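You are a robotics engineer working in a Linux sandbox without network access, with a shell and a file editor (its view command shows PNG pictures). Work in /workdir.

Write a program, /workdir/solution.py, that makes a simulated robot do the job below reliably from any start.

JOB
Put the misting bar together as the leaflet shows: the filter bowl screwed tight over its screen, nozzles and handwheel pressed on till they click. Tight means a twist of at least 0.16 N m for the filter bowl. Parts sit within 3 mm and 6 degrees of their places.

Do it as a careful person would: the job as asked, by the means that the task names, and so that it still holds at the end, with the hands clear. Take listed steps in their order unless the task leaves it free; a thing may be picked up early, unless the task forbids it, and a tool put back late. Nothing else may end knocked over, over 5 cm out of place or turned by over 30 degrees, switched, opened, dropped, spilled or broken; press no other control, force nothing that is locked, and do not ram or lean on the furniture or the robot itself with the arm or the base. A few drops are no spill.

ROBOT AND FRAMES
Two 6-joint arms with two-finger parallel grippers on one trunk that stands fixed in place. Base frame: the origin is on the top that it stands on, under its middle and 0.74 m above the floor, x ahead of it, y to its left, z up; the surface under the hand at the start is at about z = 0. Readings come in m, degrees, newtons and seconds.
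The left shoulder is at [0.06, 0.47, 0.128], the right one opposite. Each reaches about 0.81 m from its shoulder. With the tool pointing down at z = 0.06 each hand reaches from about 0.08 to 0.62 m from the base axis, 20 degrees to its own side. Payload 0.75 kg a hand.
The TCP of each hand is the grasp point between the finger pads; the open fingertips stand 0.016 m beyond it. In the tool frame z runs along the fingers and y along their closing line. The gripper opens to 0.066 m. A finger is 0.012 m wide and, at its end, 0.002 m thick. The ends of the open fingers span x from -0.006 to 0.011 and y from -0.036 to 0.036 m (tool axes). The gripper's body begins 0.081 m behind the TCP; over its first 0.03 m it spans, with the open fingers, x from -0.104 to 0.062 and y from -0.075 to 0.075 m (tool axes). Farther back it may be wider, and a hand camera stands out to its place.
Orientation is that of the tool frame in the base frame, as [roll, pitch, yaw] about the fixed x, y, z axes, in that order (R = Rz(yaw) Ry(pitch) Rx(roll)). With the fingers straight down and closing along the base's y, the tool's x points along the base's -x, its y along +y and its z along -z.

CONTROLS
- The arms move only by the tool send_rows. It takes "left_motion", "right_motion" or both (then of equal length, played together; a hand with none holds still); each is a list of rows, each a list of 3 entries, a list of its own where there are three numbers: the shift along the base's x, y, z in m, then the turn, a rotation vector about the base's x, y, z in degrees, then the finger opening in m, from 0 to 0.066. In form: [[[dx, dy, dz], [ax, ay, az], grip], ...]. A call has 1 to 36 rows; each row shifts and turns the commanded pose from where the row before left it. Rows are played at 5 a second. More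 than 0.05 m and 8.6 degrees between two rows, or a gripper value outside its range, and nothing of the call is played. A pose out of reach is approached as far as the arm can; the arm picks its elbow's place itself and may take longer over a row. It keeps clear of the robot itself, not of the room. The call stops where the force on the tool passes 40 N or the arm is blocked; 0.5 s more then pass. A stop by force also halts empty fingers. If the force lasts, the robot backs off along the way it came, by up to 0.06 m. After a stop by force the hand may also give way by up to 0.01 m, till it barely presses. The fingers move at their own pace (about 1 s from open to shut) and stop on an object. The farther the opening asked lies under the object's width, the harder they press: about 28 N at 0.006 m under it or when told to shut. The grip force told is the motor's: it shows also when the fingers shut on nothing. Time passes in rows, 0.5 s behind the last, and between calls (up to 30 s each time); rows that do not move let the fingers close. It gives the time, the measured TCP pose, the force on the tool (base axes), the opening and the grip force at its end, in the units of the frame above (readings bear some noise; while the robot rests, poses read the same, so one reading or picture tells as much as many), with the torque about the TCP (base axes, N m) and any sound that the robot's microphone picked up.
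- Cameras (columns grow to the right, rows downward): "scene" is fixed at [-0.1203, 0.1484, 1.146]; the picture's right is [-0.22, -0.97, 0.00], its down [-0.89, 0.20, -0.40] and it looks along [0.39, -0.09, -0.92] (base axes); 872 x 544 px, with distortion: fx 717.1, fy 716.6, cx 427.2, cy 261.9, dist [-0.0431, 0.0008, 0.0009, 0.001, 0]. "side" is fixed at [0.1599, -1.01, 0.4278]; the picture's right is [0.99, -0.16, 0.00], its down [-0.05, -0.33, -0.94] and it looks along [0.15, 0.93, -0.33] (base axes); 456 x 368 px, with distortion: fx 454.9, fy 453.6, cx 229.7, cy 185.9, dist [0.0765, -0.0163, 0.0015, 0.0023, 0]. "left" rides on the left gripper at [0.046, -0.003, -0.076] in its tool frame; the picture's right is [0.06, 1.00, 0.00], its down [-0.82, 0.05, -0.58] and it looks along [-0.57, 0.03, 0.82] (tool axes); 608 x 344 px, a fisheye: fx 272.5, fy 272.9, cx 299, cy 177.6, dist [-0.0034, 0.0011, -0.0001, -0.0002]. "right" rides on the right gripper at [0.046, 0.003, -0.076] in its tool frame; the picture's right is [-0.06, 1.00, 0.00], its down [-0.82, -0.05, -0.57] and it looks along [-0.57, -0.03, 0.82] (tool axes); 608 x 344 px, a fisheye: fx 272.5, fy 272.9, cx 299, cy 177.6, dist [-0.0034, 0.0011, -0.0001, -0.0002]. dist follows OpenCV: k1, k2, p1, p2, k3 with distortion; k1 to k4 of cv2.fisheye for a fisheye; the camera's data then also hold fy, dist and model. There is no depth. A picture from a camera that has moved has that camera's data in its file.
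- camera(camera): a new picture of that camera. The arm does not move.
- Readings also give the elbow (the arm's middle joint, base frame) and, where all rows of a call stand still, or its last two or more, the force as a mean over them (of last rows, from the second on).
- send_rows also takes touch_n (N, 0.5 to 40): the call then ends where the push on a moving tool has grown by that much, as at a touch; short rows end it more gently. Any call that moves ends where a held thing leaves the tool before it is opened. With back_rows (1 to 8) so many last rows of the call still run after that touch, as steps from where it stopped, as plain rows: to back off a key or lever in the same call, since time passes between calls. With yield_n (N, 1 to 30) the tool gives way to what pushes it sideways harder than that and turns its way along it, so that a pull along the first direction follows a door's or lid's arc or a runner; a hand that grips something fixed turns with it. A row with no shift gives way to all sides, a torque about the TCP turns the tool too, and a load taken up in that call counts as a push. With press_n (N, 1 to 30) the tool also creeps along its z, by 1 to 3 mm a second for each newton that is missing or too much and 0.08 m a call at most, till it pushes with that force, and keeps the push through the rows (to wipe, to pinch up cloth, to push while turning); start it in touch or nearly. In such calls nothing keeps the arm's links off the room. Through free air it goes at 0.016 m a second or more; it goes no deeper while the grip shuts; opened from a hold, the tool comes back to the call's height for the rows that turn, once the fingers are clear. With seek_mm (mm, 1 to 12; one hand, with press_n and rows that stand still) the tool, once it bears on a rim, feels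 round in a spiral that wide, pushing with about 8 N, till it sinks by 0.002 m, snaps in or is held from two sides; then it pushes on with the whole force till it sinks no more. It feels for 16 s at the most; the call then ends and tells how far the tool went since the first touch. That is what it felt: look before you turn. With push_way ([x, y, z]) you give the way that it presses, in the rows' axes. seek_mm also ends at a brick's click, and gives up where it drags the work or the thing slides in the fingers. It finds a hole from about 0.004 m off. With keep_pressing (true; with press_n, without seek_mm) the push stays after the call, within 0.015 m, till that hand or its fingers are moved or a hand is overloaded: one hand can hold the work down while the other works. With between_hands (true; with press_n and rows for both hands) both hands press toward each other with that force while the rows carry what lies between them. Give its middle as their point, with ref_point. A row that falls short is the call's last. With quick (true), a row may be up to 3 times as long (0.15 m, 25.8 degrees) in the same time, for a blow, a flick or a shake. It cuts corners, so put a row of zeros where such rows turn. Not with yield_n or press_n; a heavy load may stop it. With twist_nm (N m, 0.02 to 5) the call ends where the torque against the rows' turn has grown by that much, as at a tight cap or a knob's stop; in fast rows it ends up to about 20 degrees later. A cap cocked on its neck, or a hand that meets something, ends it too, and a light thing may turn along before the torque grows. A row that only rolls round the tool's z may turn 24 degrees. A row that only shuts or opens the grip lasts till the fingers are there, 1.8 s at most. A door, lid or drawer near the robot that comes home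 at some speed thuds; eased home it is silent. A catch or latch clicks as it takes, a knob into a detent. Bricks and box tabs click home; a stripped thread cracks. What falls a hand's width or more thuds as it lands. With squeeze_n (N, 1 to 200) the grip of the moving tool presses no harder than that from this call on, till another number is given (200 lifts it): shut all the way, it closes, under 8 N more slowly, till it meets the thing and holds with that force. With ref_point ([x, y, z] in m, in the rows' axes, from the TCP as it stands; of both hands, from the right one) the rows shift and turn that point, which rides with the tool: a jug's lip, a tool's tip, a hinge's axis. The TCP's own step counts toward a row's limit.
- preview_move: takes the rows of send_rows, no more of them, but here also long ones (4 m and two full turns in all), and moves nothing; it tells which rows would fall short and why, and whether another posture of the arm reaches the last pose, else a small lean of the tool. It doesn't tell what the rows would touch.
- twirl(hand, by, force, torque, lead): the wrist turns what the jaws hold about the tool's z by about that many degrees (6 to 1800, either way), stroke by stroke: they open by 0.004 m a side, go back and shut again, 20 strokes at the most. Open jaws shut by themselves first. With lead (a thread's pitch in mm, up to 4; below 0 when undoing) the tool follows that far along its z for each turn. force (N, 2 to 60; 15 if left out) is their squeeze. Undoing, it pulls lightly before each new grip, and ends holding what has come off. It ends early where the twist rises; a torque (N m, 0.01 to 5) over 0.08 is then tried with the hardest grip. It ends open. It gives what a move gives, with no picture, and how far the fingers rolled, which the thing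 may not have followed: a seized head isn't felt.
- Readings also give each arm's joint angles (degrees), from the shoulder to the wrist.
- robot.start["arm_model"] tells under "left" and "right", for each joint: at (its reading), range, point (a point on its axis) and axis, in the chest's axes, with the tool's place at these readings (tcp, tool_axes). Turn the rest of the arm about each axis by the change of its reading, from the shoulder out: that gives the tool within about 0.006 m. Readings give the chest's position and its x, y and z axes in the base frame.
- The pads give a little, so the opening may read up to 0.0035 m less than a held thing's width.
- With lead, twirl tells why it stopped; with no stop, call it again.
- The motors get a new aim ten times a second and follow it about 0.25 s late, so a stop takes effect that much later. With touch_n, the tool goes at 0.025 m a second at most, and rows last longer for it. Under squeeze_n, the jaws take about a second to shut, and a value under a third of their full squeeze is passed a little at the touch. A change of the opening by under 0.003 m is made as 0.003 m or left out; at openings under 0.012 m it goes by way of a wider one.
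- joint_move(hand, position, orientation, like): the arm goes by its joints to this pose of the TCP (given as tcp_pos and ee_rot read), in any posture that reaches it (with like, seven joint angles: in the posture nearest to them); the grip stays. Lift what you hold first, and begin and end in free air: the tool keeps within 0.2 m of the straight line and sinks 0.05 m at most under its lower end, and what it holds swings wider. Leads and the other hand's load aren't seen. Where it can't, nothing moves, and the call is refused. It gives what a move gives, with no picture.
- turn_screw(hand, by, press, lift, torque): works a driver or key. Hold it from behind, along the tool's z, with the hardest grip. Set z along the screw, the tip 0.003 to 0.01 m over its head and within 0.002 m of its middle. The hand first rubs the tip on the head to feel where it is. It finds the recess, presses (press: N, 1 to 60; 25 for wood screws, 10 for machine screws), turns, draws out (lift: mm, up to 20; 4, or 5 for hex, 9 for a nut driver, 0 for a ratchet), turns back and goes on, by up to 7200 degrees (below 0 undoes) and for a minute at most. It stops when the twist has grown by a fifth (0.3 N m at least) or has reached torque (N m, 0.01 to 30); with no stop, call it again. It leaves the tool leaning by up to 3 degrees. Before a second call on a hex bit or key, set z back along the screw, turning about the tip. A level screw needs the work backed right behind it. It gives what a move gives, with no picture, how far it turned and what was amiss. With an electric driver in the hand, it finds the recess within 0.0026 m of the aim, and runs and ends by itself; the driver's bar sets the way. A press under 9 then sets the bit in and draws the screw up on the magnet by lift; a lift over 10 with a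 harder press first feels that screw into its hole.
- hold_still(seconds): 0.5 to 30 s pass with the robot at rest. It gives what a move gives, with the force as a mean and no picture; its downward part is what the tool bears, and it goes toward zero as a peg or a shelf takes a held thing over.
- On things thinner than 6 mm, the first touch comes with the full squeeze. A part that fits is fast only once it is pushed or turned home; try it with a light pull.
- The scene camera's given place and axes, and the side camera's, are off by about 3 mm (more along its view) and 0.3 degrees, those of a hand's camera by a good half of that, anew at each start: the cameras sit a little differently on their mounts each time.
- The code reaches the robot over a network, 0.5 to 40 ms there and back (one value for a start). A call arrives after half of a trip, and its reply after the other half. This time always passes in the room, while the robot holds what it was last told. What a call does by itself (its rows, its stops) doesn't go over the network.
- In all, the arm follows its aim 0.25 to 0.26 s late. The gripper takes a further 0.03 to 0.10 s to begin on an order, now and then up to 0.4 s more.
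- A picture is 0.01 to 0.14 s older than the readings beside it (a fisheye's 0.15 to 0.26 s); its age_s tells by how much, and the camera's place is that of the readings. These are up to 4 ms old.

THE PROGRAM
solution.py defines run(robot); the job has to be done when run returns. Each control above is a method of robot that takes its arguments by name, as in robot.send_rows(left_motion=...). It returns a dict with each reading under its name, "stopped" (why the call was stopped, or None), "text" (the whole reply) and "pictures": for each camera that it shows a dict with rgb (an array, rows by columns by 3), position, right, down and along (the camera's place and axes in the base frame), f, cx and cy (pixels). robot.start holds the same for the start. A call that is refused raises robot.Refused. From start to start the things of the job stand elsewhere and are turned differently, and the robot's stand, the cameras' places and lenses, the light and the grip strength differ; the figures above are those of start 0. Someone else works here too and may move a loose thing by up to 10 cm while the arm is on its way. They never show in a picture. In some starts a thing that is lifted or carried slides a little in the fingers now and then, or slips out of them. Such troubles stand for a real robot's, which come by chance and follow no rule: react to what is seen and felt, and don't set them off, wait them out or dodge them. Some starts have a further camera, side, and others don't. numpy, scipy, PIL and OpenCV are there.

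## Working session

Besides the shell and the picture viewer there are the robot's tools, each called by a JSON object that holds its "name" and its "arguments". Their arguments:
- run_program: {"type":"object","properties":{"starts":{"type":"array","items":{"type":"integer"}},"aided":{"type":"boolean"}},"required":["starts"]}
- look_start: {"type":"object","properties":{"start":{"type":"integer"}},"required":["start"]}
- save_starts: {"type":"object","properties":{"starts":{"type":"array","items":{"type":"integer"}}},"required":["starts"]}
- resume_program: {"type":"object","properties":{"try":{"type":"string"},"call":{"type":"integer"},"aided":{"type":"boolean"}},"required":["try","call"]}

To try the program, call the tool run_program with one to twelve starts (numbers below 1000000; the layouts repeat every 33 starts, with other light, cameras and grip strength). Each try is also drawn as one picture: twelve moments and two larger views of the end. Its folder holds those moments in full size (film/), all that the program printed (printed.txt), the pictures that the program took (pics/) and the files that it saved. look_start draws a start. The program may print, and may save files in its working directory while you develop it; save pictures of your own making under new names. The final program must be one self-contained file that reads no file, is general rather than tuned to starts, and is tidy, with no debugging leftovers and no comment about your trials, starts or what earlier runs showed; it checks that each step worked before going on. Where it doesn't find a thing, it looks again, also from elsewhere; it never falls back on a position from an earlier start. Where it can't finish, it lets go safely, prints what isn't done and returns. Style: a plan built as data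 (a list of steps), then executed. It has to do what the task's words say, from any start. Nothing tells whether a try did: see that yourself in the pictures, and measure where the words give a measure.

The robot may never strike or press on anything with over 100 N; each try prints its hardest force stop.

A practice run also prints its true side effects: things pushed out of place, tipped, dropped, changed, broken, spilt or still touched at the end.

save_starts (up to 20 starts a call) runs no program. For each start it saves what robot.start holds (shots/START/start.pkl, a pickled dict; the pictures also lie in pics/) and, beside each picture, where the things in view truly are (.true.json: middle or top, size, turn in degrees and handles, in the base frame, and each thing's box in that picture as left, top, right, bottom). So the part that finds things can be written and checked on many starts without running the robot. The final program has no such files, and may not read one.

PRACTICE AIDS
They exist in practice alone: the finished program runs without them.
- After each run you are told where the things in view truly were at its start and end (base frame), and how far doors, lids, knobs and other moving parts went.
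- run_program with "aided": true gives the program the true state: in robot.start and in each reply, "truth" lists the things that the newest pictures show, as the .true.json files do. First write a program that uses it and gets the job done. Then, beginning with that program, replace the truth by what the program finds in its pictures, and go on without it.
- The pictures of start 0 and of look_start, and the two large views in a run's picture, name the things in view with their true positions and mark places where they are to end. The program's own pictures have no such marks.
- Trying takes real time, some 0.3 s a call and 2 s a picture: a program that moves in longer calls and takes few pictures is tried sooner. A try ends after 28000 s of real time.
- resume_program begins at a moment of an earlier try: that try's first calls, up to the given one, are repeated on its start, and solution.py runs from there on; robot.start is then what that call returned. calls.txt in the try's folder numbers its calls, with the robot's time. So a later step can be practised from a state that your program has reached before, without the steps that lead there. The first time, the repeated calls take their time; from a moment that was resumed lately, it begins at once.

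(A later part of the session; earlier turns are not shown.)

```bash
cd /workdir/dev && cat bench.py look.py
```

```text
from rig import *
from marks import *

PARKED = np.radians([0, -25, 95, 0, 80, 0])
CLUTTER = Prism([-2000, -2000, -500], [2000, 2000, 65])
STOCK = {WHEEL: 1, SCREEN: 1, BOWL: 1, RISER: 4, NOZZLE: 4}


def pointing(heading, lean=0.0, cant=0.0):
    """The tool's axes: fingers down, leant toward the heading and canted sideways (degrees), its camera beyond."""
    return Rotation.from_euler("ZYX", [heading, -lean, cant], degrees=True).as_matrix() @ np.diag([-1.0, 1, -1])


class Bench:
    """What is known of the table and the arms, and how to move there."""

    def __init__(self, robot):
        self.robot, self.rng = robot, np.random.default_rng(0)
        self.gauge = Gauge(robot.start, {name: Chain(robot.start, name) for name in HANDS})
        self.arms = left, right = [Arm(robot, name, self.gauge) for name in HANDS]
        left.other, right.other = right, left
        self.greys = {name: table_grey(View(robot.start["pictures"][name])) for name in HANDS + ("scene",)}
        self.leaflet, self.boards, self.cups, self.cloth, self.loose = None, [], [], [], []
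        self.fitted, self.begun, self.home, self.mishaps, self.tries = {}, set(), set(), [], 0

    @property
    def floors(self):
        plate = [] if self.gauge.pipe_guess is None else [Prism([-168, -45, 0], [183, 45, 8], self.gauge.pipe())]
        return [TABLE] + plate + [Prism([-110, -100, 0], [110, 100, 8], T) for T in self.boards]

    def floor(self, X):
        """The height of the table, board or plate under some points."""
        return 0.008 * np.any([floor.distance(X * [1, 1, 0] + UP * 0.004) < -MM for floor in self.floors], 0)

    def pipe_solids(self):
        return PIPE + [solid for part in self.fitted.values() for solid in part.kind.solids_at(part.T)]

    def things(self, but=None):
        """All that stands on the floors; but is a loose part or a seat to leave out."""
        things = FIXTURES + self.cups + [r for part in self.loose if part is not but for r in part.kind.rods(part.T)]
        if self.leaflet is not None:
            face = self.leaflet @ at(-101) @ pose(turn([0, np.pi / 6, 0]))
            things += [Prism([0, -213, 0], [170, 213, 312], face)]
        if self.gauge.pipe_guess is not None:
            T = self.gauge.pipe()
            things += [Prism([-182, -17, 0], [180, 17, 46], T), rod(16, 0, 55, T @ at(STEM)), rod(9, 0, 80, T @ at(STEM)),
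                       rod(23, 0, 68, T @ at(HEAD))] + [rod(11, 0, 71, T @ at(x)) for x in SOCKETS]
            things += [r for seat, part in self.fitted.items() if seat is not but for r in part.kind.rods(T @ part.T)]
        return things

    def obstacles(self, arm, but=None, parked=False):
        """The things and the other arm, as it stands or else parked."""
        other = arm.other
        balls = hand_balls(0)[:16] if parked or np.abs(other.goal - PARKED).max() < 0.2 else self.load(other)
        limbs = arm_balls(other.chain, PARKED if parked else other.q, balls)[0]
        return self.things(but) + [rod(r, -r, r, at(x, y, z)) for x, y, z, r in limbs / MM] + stand(other.chain)

    def load(self, arm):
        """Balls for the gripper and what it holds."""
        return np.vstack([hand_balls(arm.opening)] + ([arm.held.kind.balls(arm.held.T)] if arm.held else []))

    def room(self, arm, Q, balls, obstacles):
        """The arm's clearance in each posture, with these balls on its tool."""
        body = arm_balls(arm.chain, Q, balls)
        own = np.linalg.norm(body[:, 13:29, None, :3] - body[:, None, :9, :3], axis=3) - body[:, 13:29, None, 3] - 0.03
        return np.minimum.reduce([clearance(body, obstacles), clearance(body[:, 9:], stand(arm.chain), 0.04) - 6 * MM,
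                                  own.min((1, 2))])

    def travel(self, arm, goal):
        """Go to a posture through free air."""
        balls, obstacles = self.load(arm), self.obstacles(arm) + self.floors
        ends = np.array([arm.goal, goal])
        lists = (obstacles, [CLUTTER])
        at_ends = [self.room(arm, ends, balls, things) for things in lists]

        def is_free(a, b):
            Q = np.linspace(a, b, 3 + int(np.abs(b - a).max() / 0.03))
            away = np.linalg.norm((Q[:, None] - ends) * [1, 1, 1, 0.5, 0.5, 0.25], axis=2)
            return all((self.room(arm, Q, balls, things) >= np.minimum(0.02, (room + 0.06 * away).min(1) - slack)).all()
                       for things, room, slack in zip(lists, at_ends, (MM, 0.01)))

        path = ends if is_free(*ends) else None
        for _ in range(3 if path is None else 0):
            lifts = [shifted(T, UP * h) for T in arm.chain.forward(ends)[2] for h in (0.03, 0.07, 0.12, 0.18)]
            Q = np.vstack([arm.chain.inverse(lifts)[0], PARKED])
            pairs = self.rng.integers(len(Q), size=(2, 50))
            Q = np.vstack([Q, np.where(self.rng.random((50, 6)) < 0.5, Q[pairs[0]], Q[pairs[1]])])
            Q = Q[(arm.chain.room(Q) > 0) & (self.room(arm, Q, balls, obstacles) > 0.01)]
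            path = route(*ends, Q, is_free)
            if path is not None:
                break
        if path is None:
            raise Trouble("there is no free way for the %s arm" % arm.name)
        for i, q in enumerate(path):
            if i:
                arm.swing(q, rest=2 * (i == len(path) - 1 or not arm.aim_known))
            if not arm.aim_known and self.room(arm, arm.q, balls, obstacles)[0] > 0.015:
                arm.regain_aim()

    def lifted(self, arm, T, least=0.0):
        """The tool's pose raised, by at least so much, till it is in free air or nothing more is gained."""
        heights, balls = np.arange(0, 0.145, 0.01), self.load(arm)
        ups = np.array([shifted(T, UP * h) for h in heights])
        Q, slack = arm.chain.inverse(ups)
        room = self.room(arm, Q, balls, self.obstacles(arm) + self.floors)
        worth = (np.minimum(room, 0.02) + 0.3 * np.minimum(clearance(carried(ups, balls), [CLUTTER]), 0.02)
                 + np.minimum(heights - least, 0) - 0.01 * heights)
        reached = (np.minimum.accumulate(slack) > min(slack[0], 0) - 0.02) & (np.abs(Q - Q[0]).max(1) < 1.2)
        return ups[np.where(reached, worth, -np.inf).argmax()]

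    def rise(self, arm, least=0.0):
        T = self.lifted(arm, arm.target, least)
        if T[2, 3] > arm.target[2, 3] + MM:
            arm.slide(T)
        self.spread(arm)

    def reach(self, arm, T):
        """Bring the tool to a pose: up, across and down, with the other arm out of the way unless it holds a part."""
        if not arm.other.held:
            self.park(arm.other)
        self.rise(arm)
        above = self.lifted(arm, T)
        self.travel(arm, arm.chain.inverse(above)[0][0])
        if above[2, 3] > T[2, 3] + MM:
            arm.slide(T)

    def spread(self, arm):
        """Open empty fingers wide, once they have room."""
        if not arm.held and arm.grip < arm.WIDEST:
            if self.room(arm, arm.q, hand_balls(arm.WIDEST), self.obstacles(arm) + self.floors)[0] > 3 * MM:
                arm.fingers_to(arm.WIDEST)

    def park(self, arm):
        if np.abs(arm.goal - PARKED).max() > 0.15:
            self.rise(arm)
            self.travel(arm, PARKED)

    def viewpoint(self, arm, point, distance, twist=0, lean=0, cant=0):
        """A free pose of the tool, as near as may be to this twist, lean and cant, that has the point well in view."""
        way = point - arm.chain.shoulder
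        heading = np.degrees(np.arctan2(way[1], way[0]))
        tries = np.array([(a, b, c, d) for a in (0, -25, 25, -50, 50, -90, 90) for b in (0, -15, 15, 30, 45)
                          for c in (0, -20, 20) for d in (0, 0.04, 0.09)])
        axes = [pointing(heading + twist + a, lean + b, cant + c) for a, b, c, _ in tries]
        T = np.array([pose(R, point - R @ [0.012, 0, distance + more]) for R, more in zip(axes, tries[:, 3])])
        Q, slack = arm.chain.inverse(T)
        room = self.room(arm, Q, self.load(arm), self.obstacles(arm, parked=True) + self.floors + [CLUTTER])
        cost = np.abs(tries) @ [0.005, 0.015, 0.015, 12] - 10 * room
        cost[(slack < 0.05) | (room < 0.012) | (np.abs(Q[:, 3]) > 2.4)] = np.inf
        return T[cost.argmin()] if np.isfinite(cost.min()) else None

    def nearest_arms(self, point):
        return sorted(self.arms, key=lambda arm: np.linalg.norm(point - arm.chain.shoulder))

    def mishaps_near(self, point):
        """The tool's poses of grasps that failed near a point."""
        return [T for T in self.mishaps if np.linalg.norm(point - T[:3, 3]) < 0.03]

    def forget(self, seat):
        self.fitted.pop(seat, None)
        self.home.discard(seat)
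from bench import *

ROBOT_POST = [Lathe(plain(BLACK, (0, 0), (64, 0), (64, 30), (0, 30))),
              Lathe(plain(BLACK, (0, 0), (32, 0), (32, 600), (75, 620), (75, 830), (0, 830)), pose(turn([0, -0.245, 0])))]
ARM_FOOT = plain(BLACK, (0, 0), (108, 0), (108, 16), (70, 16), (70, 165), (0, 165))
SURE = {RISER: 0.55, WHEEL: 0.45, SCREEN: 0.45, BOWL: 0.45, NOZZLE: 0.35}


def picture(bench, name):
    view = prepare(View(bench.robot.camera(camera=name)["pictures"][name]), bench.greys[name])
    view.name = name
    if name in HANDS:
        view.read = bench.gauge.chains[name].inverse(view.given @ inv(bench.gauge.mounts[name]))[0][0]
    return view


def without_robot(bench, view):
    """Leave the post, the arms' feet and the arms out of a picture."""
    solids, balls = list(ROBOT_POST), []
    for arm in bench.arms:
        foot = pose(p=arm.chain.shoulder * [1, 1, 0])
        solids += [Lathe(ARM_FOOT, foot), block([-175, -58, 0], [0, 58, 78], BLACK, frame=foot)]
        if arm.name != view.name:
            balls.append(arm_balls(arm.chain, arm.q, bench.load(arm))[0])
    hide(view, solids, inv(bench.gauge.camera(view)), np.vstack(balls))
    return view


def hand_picture(bench, arm, mount=False):
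    """A hand camera's picture without its fingers, which may first serve to find how the camera is mounted."""
    view = picture(bench, arm.name)
    if mount:
        bench.gauge.sight(view, fingers(arm.opening), lambda x: inv(bench.gauge.mount(arm.name, x)),
                          doubt_about([0, 0, 0], 0.15, 0.4 * MM), 0.4, up=-UP)
    hide_fingers(view, fingers(arm.opening, inv(bench.gauge.mount(arm.name))))
    return view


def look_at(bench, arms, point, distance, mount=False, **how):
    """A picture of a point by the first of these arms that can get one."""
    for arm in arms:
        T = bench.viewpoint(arm, point, distance, **how)
        if T is not None:
            bench.reach(arm, T)
            return hand_picture(bench, arm, mount)
    return None


def finder(bench, view):
    return Finder(view, bench.gauge.camera(view), bench.floor)


def sight_pipe(bench, view, least=0.45):
    """Learn from the pipe's edges in a picture, if they are about where they are expected."""
    gauge = bench.gauge
    eye = apply(inv(gauge.pipe()), gauge.camera(view)[:3, 3])
    T0 = inv(gauge.camera(view)) @ gauge.pipe()  #dbg
    fit = gauge.sight(view, bench.pipe_solids(), lambda x: inv(gauge.camera(view, x)) @ gauge.pipe(x),
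                      doubt_about(eye, 0.08, 0.3 * MM), least)
    say('    pipe', view.name, fit.score, fit.count, mm(gap(T0, fit.T)), keep('pipe', view, bench))  #dbg
    return fit


def check_pipe(bench, view):
    """Follow the pipe from close by; only if that explains the picture clearly better has it shifted."""
    gauge = bench.gauge
    gauge.loosen_pipe(0.15, 0.5 * MM)
    still = sight_pipe(bench, view, 0.33)
    if still.score < 0.45 and still.count >= 30:
        cov, least = gauge.cov.copy(), max(0.4, still.score + 0.12)
        gauge.loosen_pipe(2, 6 * MM)
        if sight_pipe(bench, view, least).score < least:
            gauge.cov = cov
            if still.score < 0.25:
                raise Trouble("the pipe is not where it was")


def find_pipe(bench, view):
    """Find the pipe anywhere in a picture."""
    colours = [BRASS, BLACK] + sorted({part.kind.colours[0] for part in bench.fitted.values()} & {RED, ORANGE})
    sort = Sort("misting pipe", bench.pipe_solids(), colours, [STEM, 0, 40], 300, headings([STEM, 0], 45))
    for _, _, T in finder(bench, view).find([sort], 1, 0.5):
        bench.gauge.loosen_pipe(2, 0.01, about_upright(T))
        return sight_pipe(bench, view).score >= 0.45
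    return False


def about_upright(T):
    return shifted(about_z(np.arctan2(T[1, 0], T[0, 0])), T[:3, 3] * [1, 1, 0])


def find_leaflet(bench, view):
    for _, _, T in finder(bench, view).find([LEAFLET], 1, 0.6):
        bench.leaflet = T


def missing(bench, kind):
    """How many parts of a kind must lie about."""
    return STOCK[kind] - sum(part.kind is kind for part in [*bench.fitted.values(), *(arm.held for arm in bench.arms)] if part)


def hide_known(bench, view):
    back = inv(bench.gauge.camera(view))
    hide(view, bench.pipe_solids()[1:], back @ bench.gauge.pipe())
    if bench.leaflet is not None:
        hide(view, LEAFLET.solids, back @ bench.leaflet)


def take_stock(bench, view, near=None):
    """Bring the list of loose parts up to date from a picture, all over or near a point."""
    look = finder(bench, view)
    for kinds in ([WHEEL], [SCREEN, BOWL], [RISER], [NOZZLE]):
        kinds = [kind for kind in kinds if missing(bench, kind)]
        if not kinds:
            continue
        found = [Part(kind, T, score) for score, kind, T in look.find(kinds, sum(map(STOCK.get, kinds)), 0.3, near)
                 if score > SURE[kind] and (not cup_round(kind, T) or bench.floor(T[None, :3, 3])[0] or len(bench.boards) < 2)]
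        for kind in kinds:
            old = [part for part in bench.loose if part.kind is kind]
            for part in old:
                part.score *= 0.6 if look.shows(part.middle, near) else 1
            parts = sorted(old + [part for part in found if part.kind is kind], key=lambda part: -part.score)
            parts = [part for i, part in enumerate(parts)
                     if all(np.linalg.norm(part.middle - other.middle) > 1.6 * kind.radius for other in parts[:i])]
            bench.loose = [part for part in bench.loose if part not in old] + parts[:missing(bench, kind)]
    say('  stock', view.name, keep('stock', view, bench, *[(p.kind, p.T) for p in bench.loose]))  #dbg
    for p in bench.loose: say('     ', where(p)) if look.shows(p.middle, near) else 0  #dbg


def overview(bench):
    """The scene camera's picture, with the arms out of the way and the leaflet and the pipe found."""
    if bench.leaflet is None:
        find_leaflet(bench, without_robot(bench, picture(bench, "scene")))
    for arm in bench.arms:
        bench.park(arm)
    view = without_robot(bench, picture(bench, "scene"))
    find_leaflet(bench, view)
    if bench.gauge.pipe_guess is not None:
        bench.gauge.loosen_pipe(0.15, 0.5 * MM)
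    if (bench.gauge.pipe_guess is None or sight_pipe(bench, view).score < 0.45) and not find_pipe(bench, view):
        if not any(find_pipe(bench, other) for other in sweep(bench, view)):
            raise Trouble("the pipe is not to be seen")
    return view


def find_boards(bench, view):
    """Note the boards that a picture shows, and keep those that it does not."""
    found = [T for _, _, T in finder(bench, view).find([BOARD], 2, 0.55)]
    others = [T for T in bench.boards if all(np.linalg.norm((T - new)[:3, 3]) > 0.15 for new in found)]
    bench.boards = (found + others)[:2]


def survey(bench):
    """Take stock of the whole table."""
    view = overview(bench)
    hide_known(bench, view)
    find_boards(bench, view)
    bench.cloth = finder(bench, view).cloth()
    take_stock(bench, view)
    return view


def sweep(bench, scene):
    """Hand cameras' pictures from all over the table, first of the places that the scene camera sees worst."""
    chart = Chart(scene, bench.gauge.camera(scene), [0.08, -0.53], [0.65, 0.6], 0.01)
    points = np.array([(x, y, 0.01) for x in (0.17, 0.35, 0.53) for y in (-0.44, -0.22, 0, 0.22, 0.44)])
    hidden = [(~chart.known & (np.linalg.norm(chart.X - point, axis=2) < 0.13)).sum() for point in points]
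    for point in points[np.argsort(hidden)[::-1]]:
        view = look_at(bench, [arm for arm in bench.nearest_arms(point) if not arm.held], point, 0.2)
        if view is not None:
            view.point = point
            yield without_robot(bench, view)


def search(bench, kind):
    """Look for a loose part, from elsewhere too if the scene camera does not show one."""
    others = sweep(bench, survey(bench))
    while not any(part.kind is kind for part in bench.loose):
        view = next(others, None)
        if view is None:
            raise Trouble("no loose %s is to be seen" % kind.name)
        hide_known(bench, view)
        if len(bench.boards) < 2:
            find_boards(bench, view)
        take_stock(bench, view, view.point)


def look_closely(bench, arm, part):
    """Look down on a loose part and its neighbours; the part of its kind that is now nearest to where it was."""
    point, failures = part.middle, len(bench.mishaps_near(part.middle))
    view = look_at(bench, [arm, arm.other], point, 0.085 + 0.6 * part.kind.length, twist=(0, 50, -50)[failures % 3],
                   lean=35 * ((part.kind is not NOZZLE) != (failures % 2)))
    if view is None:
        return part
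    hide_known(bench, without_robot(bench, view))
    look = finder(bench, view)
    for i, T in enumerate(bench.boards):
        if np.linalg.norm(T[:3, 3] - point) < 0.2:
            score, T = look.follow(BOARD, T, look.doubt(BOARD, T, 0.0015, 2))
            bench.boards[i] = T if score > 0.6 else bench.boards[i]
    bench.loose.remove(part)
    known = list(bench.loose)
    take_stock(bench, view, point)
    nearby = [new for new in bench.loose if new.kind is part.kind and new not in known]
    if not nearby:
        raise Trouble("the %s is not where it was" % part.kind.name)
    return min(nearby, key=lambda new: np.linalg.norm(new.middle - point))


def calibrate(bench, name):
    """Learn an arm's zero errors from views of the pipe."""
    arm, side = bench.arms[HANDS.index(name)], 1 if name == "left" else -1
    before, good = (bench.gauge.x.copy(), bench.gauge.cov.copy()), 0
    toward = np.sign(apply(inv(bench.gauge.pipe()), arm.chain.shoulder)[0])
    for x, distance, twist, lean, cant in ((90, 0.17, 0, 0, 0), (110, 0.12, 60, 15, 0), (0, 0.13, 20, 45, 0),
                                           (60, 0.12, -50, 10, 15), (130, 0.1, 30, 0, -15)):
        point = apply(bench.gauge.pipe(), [toward * x * MM, 0, 0.06]) + bench.rng.normal(0, 0.005, 3)
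        view = look_at(bench, [arm], point, distance, True, twist=side * twist, lean=lean, cant=side * cant)
        good += view is not None and sight_pipe(bench, view).score > 0.6
    say('  offsets', name, np.degrees(bench.gauge.offsets(name)), good)  #dbg
    if good < 3:
        bench.gauge.x, bench.gauge.cov = before
        raise Trouble("the %s camera does not show the pipe plainly" % name)


def mark_held(bench, arm):
    """Refine the pose of a part that has just been grasped, more boldly if the grasp was jostled, and note how it shows."""
    part, view, mount = arm.held, hand_picture(bench, arm), bench.gauge.mount(arm.name)
    seen, back, bold = inv(mount) @ part.T, inv(part.T), 1 + (np.linalg.norm(arm.miss(PAD)) > 3 * MM)
    cov = doubt_about(apply(back, PAD), [0.5, 1.5 * bold, 1], np.array([0.7 * bold, 0.3, 0.7 * bold]) * MM, back[:3, :3])
    fit = refine(view, part.kind.solids, seen, seen, cov, (3 * bold, 2 * bold, 2, 2), up=(arm.tool @ part.T)[2, :3],
                 others=fingers(arm.opening, back))
    if fit.score > 0.45:
        part.T = mount @ fit.T
    say('    ref', fit.score, mm(gap(pose(p=PAD), mount @ fit.T @ back @ pose(p=PAD))), keep('ref', view, bench, (part.kind, arm.tool @ part.T)))  #dbg
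    part.marks = Marks(view, mount, part.kind, part.T)


def sight_held(bench, arm, view):
    """Follow the held part if it has slid between the pads, and leave it out of the picture. Whether it was seen."""
    part = arm.held
    T = part.marks.follow(view)
    moved = 'LOST' if T is None else 'SLID' if np.abs(T - part.T).max() > 1e-6 else ''  #dbg
    if T is not None:
        part.T = T
    say('    held', *getattr(part.marks, 'told', ()), moved, keep('held', view, bench, (part.kind, arm.tool @ part.T)))  #dbg
    hide(view, part.kind.solids, inv(bench.gauge.mount(arm.name)) @ part.T)
    return T is not None


def sight_seat(bench, view, seat, high):
    """How well a picture shows the seat's part there, about so much too high, and the part's pose from its seat."""
    pipe, kept = bench.gauge.pipe(), [part for other, part in bench.fitted.items() if other is not seat]
    cov = doubt_about([0, 0, 0], [1, 1, 0.01], np.array([0.5 * MM, 0.5 * MM, seat.entry / 4]))
    solids = PIPE + [solid for part in kept if part.kind is not SCREEN for solid in part.kind.solids_at(part.T)]
    others = [Moved(solid, inv(seat.T)) for solid in solids]
    score, T = finder(bench, view).follow(seat.kind, pipe @ seat.T @ at(z=high / MM), cov, others)
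    say('    seat', seat.name, score, mm(gap(pipe @ seat.T, T)), keep('seat', view, bench, (seat.kind, T)))  #dbg
    return score, inv(pipe @ seat.T) @ T
```

```bash
cd /workdir/dev && cat job.py
```

```text
from grasp import *

SQUEEZE = {SCREEN: 15, BOWL: 20}
TIGHT = 0.28


class Seat:
    """Where a part belongs, in the pipe's frame (mm). The part meets it so much higher (entry) and is sighted from
    higher still (hover). It is pushed down with up to so many newtons (force), or fewer while it is on the rim, and
    the fingers may then slide along it (give). It may stand on another seat's part (base)."""

    def __init__(self, name, kind, x, z, entry, hover, force, rim=15, give=1.5, clicks=False, base=None):
        self.name, self.kind, self.T, self.clicks, self.base = name, kind, at(x, 0, z), clicks, base
        self.entry, self.hover, self.give, self.force, self.rim = entry * MM, hover * MM, give * MM, force, rim


WHEEL_SEAT = Seat("the handwheel", WHEEL, STEM, 66.5, 12, 38, 34, clicks=True)
SCREEN_SEAT = Seat("the filter screen", SCREEN, HEAD, 56.5, 11, 33, 9)
THREAD = Seat("the filter bowl", BOWL, HEAD, 65, 10, 67, 4)
BOWL_SEAT = Seat("the tight filter bowl", BOWL, HEAD, 56.5, 12, 75, 0)
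RISER_SEATS = [Seat("riser %d" % (i + 1), RISER, x, 47, 23, 42, 27, give=9) for i, x in enumerate(SOCKETS)]
NOZZLE_SEATS = [Seat("nozzle %d" % (i + 1), NOZZLE, x, 127, 10.5, 30, 34, rim=9, clicks=True, base=RISER_SEATS[i])
                for i, x in enumerate(SOCKETS)]


def seat_point(bench, seat):
    return apply(bench.gauge.pipe() @ seat.T, seat.kind.middle)


def fits(opening, grip):
    return abs(opening / MM - grip.width + 1) < 4


def check_grip(arm):
    if not fits(arm.opening, arm.held.grip):
        raise Trouble("the %s has slipped" % arm.held.kind.name)


def take(bench, part, grasp, doubt):
    """Sight a part from just before it, go in and close the fingers on it."""
    arm, kind = grasp.arm, part.kind
    bench.reach(arm, backed(part.T @ grasp.G, stand_off(kind, grasp.G)))
    for again in (False, True):
        view = hand_picture(bench, arm)
        look, before = finder(bench, view), part.middle
        score, part.T = look.follow(kind, part.T, doubt(look))
        say('    pre', where(part), score, (part.middle - before) * 1000, keep('pre', view, bench, (kind, part.T)))  #dbg
        if score < max(0.47 - 0.06 * len(bench.mishaps_near(before)), 0.33):
            raise Trouble("the %s is not where it was" % kind.name)
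        if again or np.linalg.norm(part.middle - before) < 5 * MM:
            break
        arm.slide(backed(part.T @ grasp.G, stand_off(kind, grasp.G)))
    T = part.T @ grasp.G
    arm.fingers_to(grasp.opening)
    arm.slide(backed(T, 0.008 + kind.radius * abs(grasp.G[2, 0]) / 2), step=0.009)
    arm.settle(PAD, T[:3, 2], 1.5 * MM)
    arm.slide(T, step=0.005)
    st(arm, 'at grasp')  #dbg
    if np.linalg.norm(arm.miss(PAD)) < 6 * MM:
        arm.fingers_to(0, squeeze_n=SQUEEZE.get(kind, 200))
    st(arm, 'shut')  #dbg
    if arm.grip or not fits(arm.opening, grasp.grip):
        arm.fingers_to(grasp.opening)
        arm.slide(backed(T, stand_off(kind, grasp.G)))
        raise Trouble("the fingers did not get round the %s as they should" % kind.name)
    arm.held = between_pads(Part(kind, inv(arm.tool) @ part.T), grasp.grip)
    mark_held(bench, arm)


def between_pads(part, grip):
    """The pads have set the part midway between them, and its axis parallel or square to them."""
    middle, axis = apply(part.T, UP * grip.height * MM), part.T[:3, 2]
    R = turn(np.cross(axis, unit(axis * ([0, 1, 0] if grip.by_ends else [1, 0, 1])))) @ part.T[:3, :3]
    part.T, part.grip = pose(R, middle * [1, 0, 1] - R[:, 2] * grip.height * MM), grip
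    return part


def draw_out(bench, part):
    """Pinch a part whichever way there is room for the hand, and draw it toward the open."""
    arm, T, way, opening = best_pinch(bench, part)
    say('  draw out', arm.name, way, T[:3, 2])  #dbg
    bench.reach(arm, backed(T, 0.05))
    arm.fingers_to(opening)
    arm.slide(T, step=0.006)
    arm.fingers_to(0, squeeze_n=12)
    for shift in (UP * 0.012, UP * 0.012 + way, UP * 2 * MM + way):
        arm.slide(shifted(T, shift), step=0.006)
    arm.fingers_to(opening)
    arm.slide(backed(arm.target, 0.05))


def pick(bench, seat):
    """Find a loose part for the seat and lift it."""
    if not any(part.kind is seat.kind for part in bench.loose):
        search(bench, seat.kind)
    part = min((part for part in bench.loose if part.kind is seat.kind),
               key=lambda part: len(bench.mishaps_near(part.middle)) - part.score)
    grasp = None
    try:
        part = look_closely(bench, bench.nearest_arms(part.middle)[0], part)
        grasp = best_grasp(bench, part, seat)
        if grasp is None:
            draw_out(bench, part)
            raise Trouble("the %s lay where it could not be grasped" % part.kind.name)
        say('  grasp', where(part), grasp.arm.name, grasp.cost, 'slant %.0f' % np.degrees(np.arctan2(-grasp.G[2, 0], -grasp.G[2, 2])), grasp.opening * 1000)  #dbg
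        take(bench, part, grasp, lambda look: look.doubt(part.kind, part.T, 0.002, 4))
    except Trouble:
        bench.mishaps.append(pose((part.T @ grasp.G)[:3, :3] if grasp else np.eye(3), part.middle))
        raise
    bench.loose.remove(part)
    if cup_round(part.kind, part.T):
        bench.cups.append(rod(13, 0, 16, part.T))
    arm = grasp.arm
    arm.slide(shifted(arm.target, UP * 0.025), step=0.006)
    check_grip(arm)
    return arm


def draw_back(bench, arm, grip, distance):
    """Open the fingers from a grip and draw them back along their length, as far as the arm can."""
    arm.held = None
    arm.fingers_to(let_go_width(grip))
    for T in (backed(arm.target, share * distance) for share in (1, 0.7, 0.4)):
        if arm.chain.inverse(T)[1][0] > 0:
            arm.slide(T, step=0.009)
            break
    bench.spread(arm)


def let_go(bench, arm):
    draw_back(bench, arm, arm.held.grip, stand_off(arm.held.kind, inv(arm.held.T)))


def set_down(bench, arm, owner):
    """Put the held part where the owner can take it."""
    part, rest = arm.held, best_rest(bench, arm, owner)
    say('  set down', where(Part(part.kind, rest)))  #dbg
    bench.reach(arm, shifted(rest, UP * 0.035) @ inv(part.T))
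    sight_held(bench, arm, hand_picture(bench, arm))
    arm.slide(shifted(rest, UP * 0.011) @ inv(part.T))
    arm.settle(apply(part.T, part.kind.middle), near=1.5 * MM)
    for height in (7, 3, -1):
        if upward_force(arm) < 6:
            arm.slide(shifted(rest, UP * height * MM) @ inv(part.T), step=0.003)
    bench.loose.append(Part(part.kind, rest))
    let_go(bench, arm)


def hand_over(bench, giver):
    """Pass a part that is held by its foot to the other hand."""
    part, (P, grasp) = giver.held, best_meeting(bench, giver)
    bench.reach(giver, P @ inv(part.T))
    sight_held(bench, giver, hand_picture(bench, giver))
    take(bench, Part(part.kind, giver.tool @ part.T), grasp, lambda look: doubt_about(part.kind.middle, [3, 3, 0.01], 0.003))
    let_go(bench, giver)
    bench.park(giver)
    check_grip(grasp.arm)


def fetch(bench, seat):
    """Get a part into a hand in such a way that it can be seated: that arm, and the part's pose on the seat."""
    for _ in range(5):
        arm = next((arm for arm in bench.arms if arm.held), None) or pick(bench, seat)
        G = inv(arm.held.T)
        cost = rate_seating(bench, arm, seat, arm.held.grip, G) + bench.rng.random(len(SPINS)) * 0.3 * bench.tries
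        say('  seating', arm.name, cost.min())  #dbg
        if cost.min() < DETOUR + 1 + 0.3 * bench.tries and arm.held.score > 0:
            return arm, seat.T @ SPINS[cost.argmin()]
        if min(arm.held.grip.slants) > 135 and arm.held.score > 0:
            hand_over(bench, arm)
        else:
            set_down(bench, arm, bench.nearest_arms(seat_point(bench, seat))[0])
    raise Trouble("no grasp lets %s be seated" % seat.name)


def line_up(bench, arm, seat, place):
    """Sight the part and the pipe from above the seat, and stop just over it. Gives the tool's pose when seated."""
    part = arm.held

    def seated():
        return bench.gauge.pipe() @ place @ inv(part.T)

    for _ in range(4):
        before, view = seated(), hand_picture(bench, arm)
        check_grip(arm)
        if not sight_held(bench, arm, view) and bench.tries < 4:
            part.score = 0
            raise Trouble("the %s has shifted in the fingers" % part.kind.name)
        check_pipe(bench, view)
        change = gap(before, seated())
        if np.linalg.norm(change[3:]) < 3 * MM and np.linalg.norm(change[:3]) < np.radians(4):
            break
        arm.slide(shifted(seated(), UP * seat.hover))
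    arm.slide(shifted(seated(), UP * (seat.entry + 4 * MM)), step=0.006)
    arm.settle(part.T[:3, 3])
    st(arm, 'lined up')  #dbg
    return seated()


def upward_force(arm):
    return arm.reply[arm.name + "_ft_force"][2]


def bear_down(arm, seat, T, point):
    """Push straight down toward the tool's pose T, ever harder, following the part as it sinks. Gives how high that
    point of the tool ended, and whether the part went home: with a click, or else by bearing the full push down there."""
    def height():
        return (apply(arm.tool, point) - apply(T, point))[2]

    clicks, opening, push, aim, borne = arm.clicks, arm.opening, 0, seat.entry - 2.5 * MM, False
    try:
        while push < 52 and height() > -seat.give - 3 * MM:
            before = height()
            aim = min(aim, before - 3 * MM)
            arm.slide(shifted(T, UP * aim), step=0.004, push=-UP * push)
            force, stuck = upward_force(arm), before - height() < 0.8 * MM
            say('      push', push, 'h', height() * 1000, 'side', (apply(arm.tool, point) - apply(T, point))[:2] * 1000, np.array(arm.reply[arm.name + '_ft_force']), 'open', arm.opening * 1000)  #dbg
            borne = stuck and max(force, push - 12) > seat.force
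            on_rim = stuck and force > seat.rim and height() > seat.entry - 0.5 * MM
            shifting = abs(arm.opening - opening) > 1.5 * MM or not stuck and force > 15 and height() < -seat.give
            if borne or arm.held and (on_rim or shifting) or seat.clicks and arm.clicks > clicks:
                break
            if stuck or before - height() < 3 * MM and force > 5:
                push += np.clip(seat.force + 2 - force, 2 * stuck, 7 if force < 15 else 5)
    except Trouble:
        borne = True
    low, clicked = height(), seat.clicks and arm.clicks > clicks
    arm.slide(shifted(T, UP * low), step=0.02)
    return low, clicked or borne and -seat.give - 2 * MM < low < 2.5 * MM and not (seat.clicks and arm.held)


def stands_in(bench, arm, seat):
    """Whether the held part, wherever a push has made it slide in the fingers, is straight and well down on its seat."""
    seen = seat.force < 12 or sight_held(bench, arm, hand_picture(bench, arm))
    offset = inv(bench.gauge.pipe() @ seat.T) @ arm.tool @ arm.held.T
    return seen and offset[2, 2] > 0.98 and -4 * MM < offset[2, 3] < seat.entry - 3 * MM


def comes_free(bench, arm, seat):
    """Lift the held part a little, and push it back if it turns out to be stuck or to take its base along."""
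    T = arm.target
    for lift in (3, 6, 9, 12):
        arm.slide(shifted(T, UP * lift * MM))
        st(arm, 'lift %d' % lift)  #dbg
        if upward_force(arm) < -7:
            break
    else:
        if seat.base is None:
            return True
        view = hand_picture(bench, arm)
        down, raised = (sight_seat(bench, view, seat.base, high) for high in (0, 12 * MM))
        if down[0] > raised[0] and down[1][2, 3] < 5 * MM:
            return True
    arm.slide(T, push=-UP * 12)
    arm.slide(T)
    return False


def insert(bench, seat, arm, place):
    """Bring the held part onto its seat, push it down and let go."""
    part = arm.held
    bench.reach(arm, shifted(bench.gauge.pipe() @ place @ inv(part.T), UP * seat.hover))
    for _ in range(3):
        T = line_up(bench, arm, seat, place)
        bench.begun.add(seat)
        try:
            height, home = bear_down(arm, seat, T, part.T[:3, 3])
            entered = home or height < seat.entry - 0.5 * MM
            stays = entered and (home or stands_in(bench, arm, seat) or not comes_free(bench, arm, seat))
        except Trouble:
            home, stays = False, True
        if stays:
            bench.fitted[seat] = Part(seat.kind, seat.T)
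            if home:
                bench.home.add(seat)
            return let_go(bench, arm)
        arm.slide(shifted(T, UP * seat.hover), step=0.006)
        if height < -seat.give - 3 * MM:
            break
    check_grip(arm)
    set_down(bench, arm, arm)
    raise Trouble("%s does not go onto its seat" % seat.name)


def press(bench, seat, high):
    """Press a part that stands so much too high home, with the fingertips on its top. Whether it went home."""
    kind, tip = seat.kind, np.array([3, 0, 16.3]) * MM
    opening, options = 0.019 * (kind is SCREEN), []
    for arm in bench.arms:
        for slant in (0, -15, -30):
            T = bench.gauge.pipe() @ seat.T @ SPINS @ hold(Grip(kind.length / MM, 0, (), 16.3), slant)
            cost = rate_poses(bench, arm, [T, shifted(T, UP * 0.06)], hand_balls(opening), bench.obstacles(arm, seat, True))
            far = np.linalg.norm(T[0, :3, 3] - arm.chain.shoulder)
            options.append((cost.min() - slant / 15 + 2 * far, arm, inv(bench.gauge.pipe()) @ T[cost.argmin()]))
    cost, arm, place = min(options, key=lambda option: option[0])
    if not np.isfinite(cost):
        raise Trouble("%s cannot be reached" % seat.name)
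    bench.reach(arm, shifted(bench.gauge.pipe() @ place, UP * 0.06))
    check_pipe(bench, hand_picture(bench, arm))
    T = bench.gauge.pipe() @ place
    arm.fingers_to(opening, squeeze_n=10)
    arm.slide(shifted(T, UP * (max(high, 0) + 7 * MM)))
    arm.settle(tip)
    height, home = bear_down(arm, seat, T, tip)
    arm.slide(shifted(T, UP * 0.06))
    bench.spread(arm)
    return home and height > -4 * MM


def views_of(bench, point, distance):
    """Hand cameras' pictures of a point: from where a hand is if it is near, then aslant from several sides."""
    arms = [arm for arm in bench.nearest_arms(point) if not arm.held]
    for arm in arms:
        if np.linalg.norm(apply(inv(arm.tool), point) - UP * 0.09) < 0.06:
            yield hand_picture(bench, arm)
    for twist in (0, 45, -45):
        view = look_at(bench, arms, point, distance, twist=twist, lean=35)
        if view is not None:
            yield view


def height_on_seat(bench, view, seat):
    """How far a picture shows the seat's part to stand too high, or None if it does not show it there."""
    for share in (0.1, 0.7):
        score, offset = sight_seat(bench, view, seat, share * seat.entry)
        if score > 0.45 and offset[2, 2] > np.cos(np.radians(5)) and np.linalg.norm(offset[:2, 3]) < 3 * MM:
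            return offset[2, 3]
    return None


def is_home(bench, seat, high):
    """Whether a part that shows so much too high is home. One that clicks must also have been felt to go home."""
    if high is None:
        return False
    return seat is THREAD or high < 3 * MM and seat in bench.home or high < 1.5 * MM and not seat.clicks


def inspect(bench, seat):
    """How far the seat's part stands too high, or None if none is there. Unless it is home, a second view is taken."""
    heights = []
    for view in views_of(bench, seat_point(bench, seat), 0.06 + 0.5 * seat.kind.length):
        check_pipe(bench, view)
        heights += [high for high in [height_on_seat(bench, view, seat)] if high is not None]
        if len(heights) > 1 or heights and is_home(bench, seat, heights[0]):
            break
    return min(heights) if heights else None


def fit(bench, seat):
    """Put a part on its seat and home, going on from wherever an earlier attempt got to."""
    hands_free = not any(arm.held for arm in bench.arms)
    high = inspect(bench, seat) if seat in bench.begun and hands_free else None
    if high is None:
        bench.forget(seat)
        if seat.base and seat in bench.begun and hands_free:
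            fit(bench, seat.base)
        insert(bench, seat, *fetch(bench, seat))
        high = inspect(bench, seat)
    bench.fitted[seat] = Part(seat.kind, seat.T)
    if not is_home(bench, seat, high) and seat is not THREAD:
        if press(bench, seat, seat.entry if high is None else high):
            bench.home.add(seat)
        high = inspect(bench, seat)
    if not is_home(bench, seat, high):
        if high is None:
            bench.forget(seat)
        raise Trouble("%s is not home on its seat" % seat.name)


def twist(arm):
    """The torque that the tool meets against a turn about its z."""
    return -arm.tool[:3, 2] @ arm.reply[arm.name + "_ft_torque"]


def regrip(arm, T, roll, squeeze):
    """Open the fingers round the bowl, turn the wrist back to this angle and close them again. Gives the twist that
    is read while the wrist turns freely."""
    arm.fingers_to(0.055)
    arm.regain_aim()
    arm.slide(T @ about_z(gap(T, arm.target)[2]), rest=0)
    arm.roll(roll - 6 - np.degrees(arm.goal[5]) * arm.chain.sense, rest=0)
    arm.roll(6, 3)
    free = twist(arm)
    arm.settle(np.zeros(3), near=1.3 * MM)
    arm.fingers_to(0, squeeze_n=squeeze)
    st(arm, 'regrip %.2f' % free)  #dbg
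    if not fits(arm.opening, BOWL.grips[0]):
        raise Trouble("the fingers did not close on the filter bowl as they should")
    return free


def run_down(arm, T):
    """One light stroke; whether the bowl came to a stop in it."""
    regrip(arm, T, -135, 12)
    arm.slide(arm.target, push=-UP * 3, rest=0)
    try:
        arm.roll(270, twist_nm=0.1)
    except Trouble as stop:  #dbg
        say('     stop', stop, twist(arm), np.degrees(arm.q[5]))  #dbg
        return True  #dbg
    except Trouble:
        return True
    say('     stroke', twist(arm))  #dbg
    return False


def turn_tight(arm, T):
    """One slow stroke with the hardest grip; whether it made the bowl tight."""
    free, twists = regrip(arm, T, -45, 200), [0]
    arm.slide(arm.target, push=-UP * 6, rest=0)
    while len(twists) < 25 and np.mean(twists[-2:]) < TIGHT:
        arm.roll(4, 2)
        twists.append(twist(arm) - free)
    say('     turn', np.array(twists))  #dbg
    return np.mean(twists[-2:]) >= TIGHT


def tighten(bench):
    """Screw the bowl down till it stops, then turn it on till it is tight, and see that it is down on its seat."""
    bench.forget(BOWL_SEAT)
    if bench.tries and inspect(bench, BOWL_SEAT) is None:
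        fit(bench, THREAD)
    bench.fitted[THREAD] = Part(BOWL, THREAD.T)
    arm, G = bench.nearest_arms(seat_point(bench, THREAD))[0], hold(BOWL.grips[0], 0, aside=0)
    places = THREAD.T @ SPINS @ G
    place = places[np.abs(arm.chain.inverse(bench.gauge.pipe() @ places)[0][:, 5]).argmin()]
    bench.reach(arm, backed(bench.gauge.pipe() @ place, stand_off(BOWL, G)))
    check_pipe(bench, hand_picture(bench, arm))
    T = bench.gauge.pipe() @ place
    arm.slide(T, step=0.009)
    sunk = (shifted(T, -UP * min(2 * stroke, 8) * MM) for stroke in range(12))
    tight = any(run_down(arm, low) and turn_tight(arm, low) for low in sunk)
    arm.slide(arm.target, rest=0)
    draw_back(bench, arm, BOWL.grips[0], stand_off(BOWL, G))
    if not tight:
        raise Trouble("the filter bowl does not get tight")
    bench.fitted[BOWL_SEAT] = Part(BOWL, BOWL_SEAT.T)
    bench.home.add(BOWL_SEAT)
    del bench.fitted[THREAD]
    if not is_home(bench, BOWL_SEAT, inspect(bench, BOWL_SEAT)):
        raise Trouble("the filter bowl is not down on its seat")


def check_all(bench):
    """See from afar that the parts are still in their places, and attend to any that is in doubt."""
    view = overview(bench)
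    for seat in [WHEEL_SEAT, BOWL_SEAT] + NOZZLE_SEATS:
        high = height_on_seat(bench, view, seat)
        if high is None or high > 3 * MM:
            if seat is not BOWL_SEAT:
                fit(bench, seat)
            elif inspect(bench, seat) is None:
                raise Trouble("the filter bowl is no longer on its seat")


def clear_hands(bench):
    """Set down whatever is held and draw both arms back."""
    for arm in bench.arms:
        if arm.held:
            set_down(bench, arm, arm)
        bench.park(arm)


def recover(bench):
    """Free the fingers, see what they still hold and look over the table again."""
    for arm in bench.arms:
        if arm.held and arm.opening < 2.5 * MM:
            arm.held = None
        elif arm.held and not fits(arm.opening, arm.held.grip):
            arm.held.grip, arm.held.score = arm.held.kind.grips[0]._replace(width=arm.opening / MM + 1), 0
        if not arm.held and arm.grip < arm.opening - MM:
            arm.fingers_to(arm.opening + 0.012)
    survey(bench)


Step = namedtuple("Step", "title action arguments", defaults=[()])
PLAN = [Step("look over the table", survey),
        *[Step("learn the %s arm's errors" % name, calibrate, (name,)) for name in HANDS],
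        Step("find the parts", survey),
        Step("press the handwheel on", fit, (WHEEL_SEAT,)),
        Step("put the screen into the filter head", fit, (SCREEN_SEAT,)),
        Step("put the bowl over the screen", fit, (THREAD,)),
        Step("screw the bowl tight", tighten),
        *[Step("push %s into its socket" % seat.name, fit, (seat,)) for seat in RISER_SEATS],
        *[Step("press %s on" % seat.name, fit, (seat,)) for seat in NOZZLE_SEATS],
        Step("check the finished bar", check_all),
        Step("draw the hands back", clear_hands)]


def carry_out(bench, step, attempts=8):
    """Try a step till it has worked; otherwise give the last trouble."""
    for bench.tries in range(attempts):
        say('STEP', step.title, bench.tries, '(real %d s)' % (time.time() - T0))  #dbg
        try:
            if bench.tries:
                recover(bench)
            step.action(bench, *step.arguments)
            return None
        except Trouble as trouble:
            say('TROUBLE', trouble)  #dbg
            reason = str(trouble)
    return reason


def run(robot):
    bench = Bench(robot)
    for i, step in enumerate(PLAN):
        reason = carry_out(bench, step)
        if reason:
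            carry_out(bench, Step("let go", clear_hands), 3)
            print("Stopped: %s. Not done: %s." % (reason, "; ".join(left.title for left in PLAN[i:])))
            return
    print("The misting bar is put together.")
```

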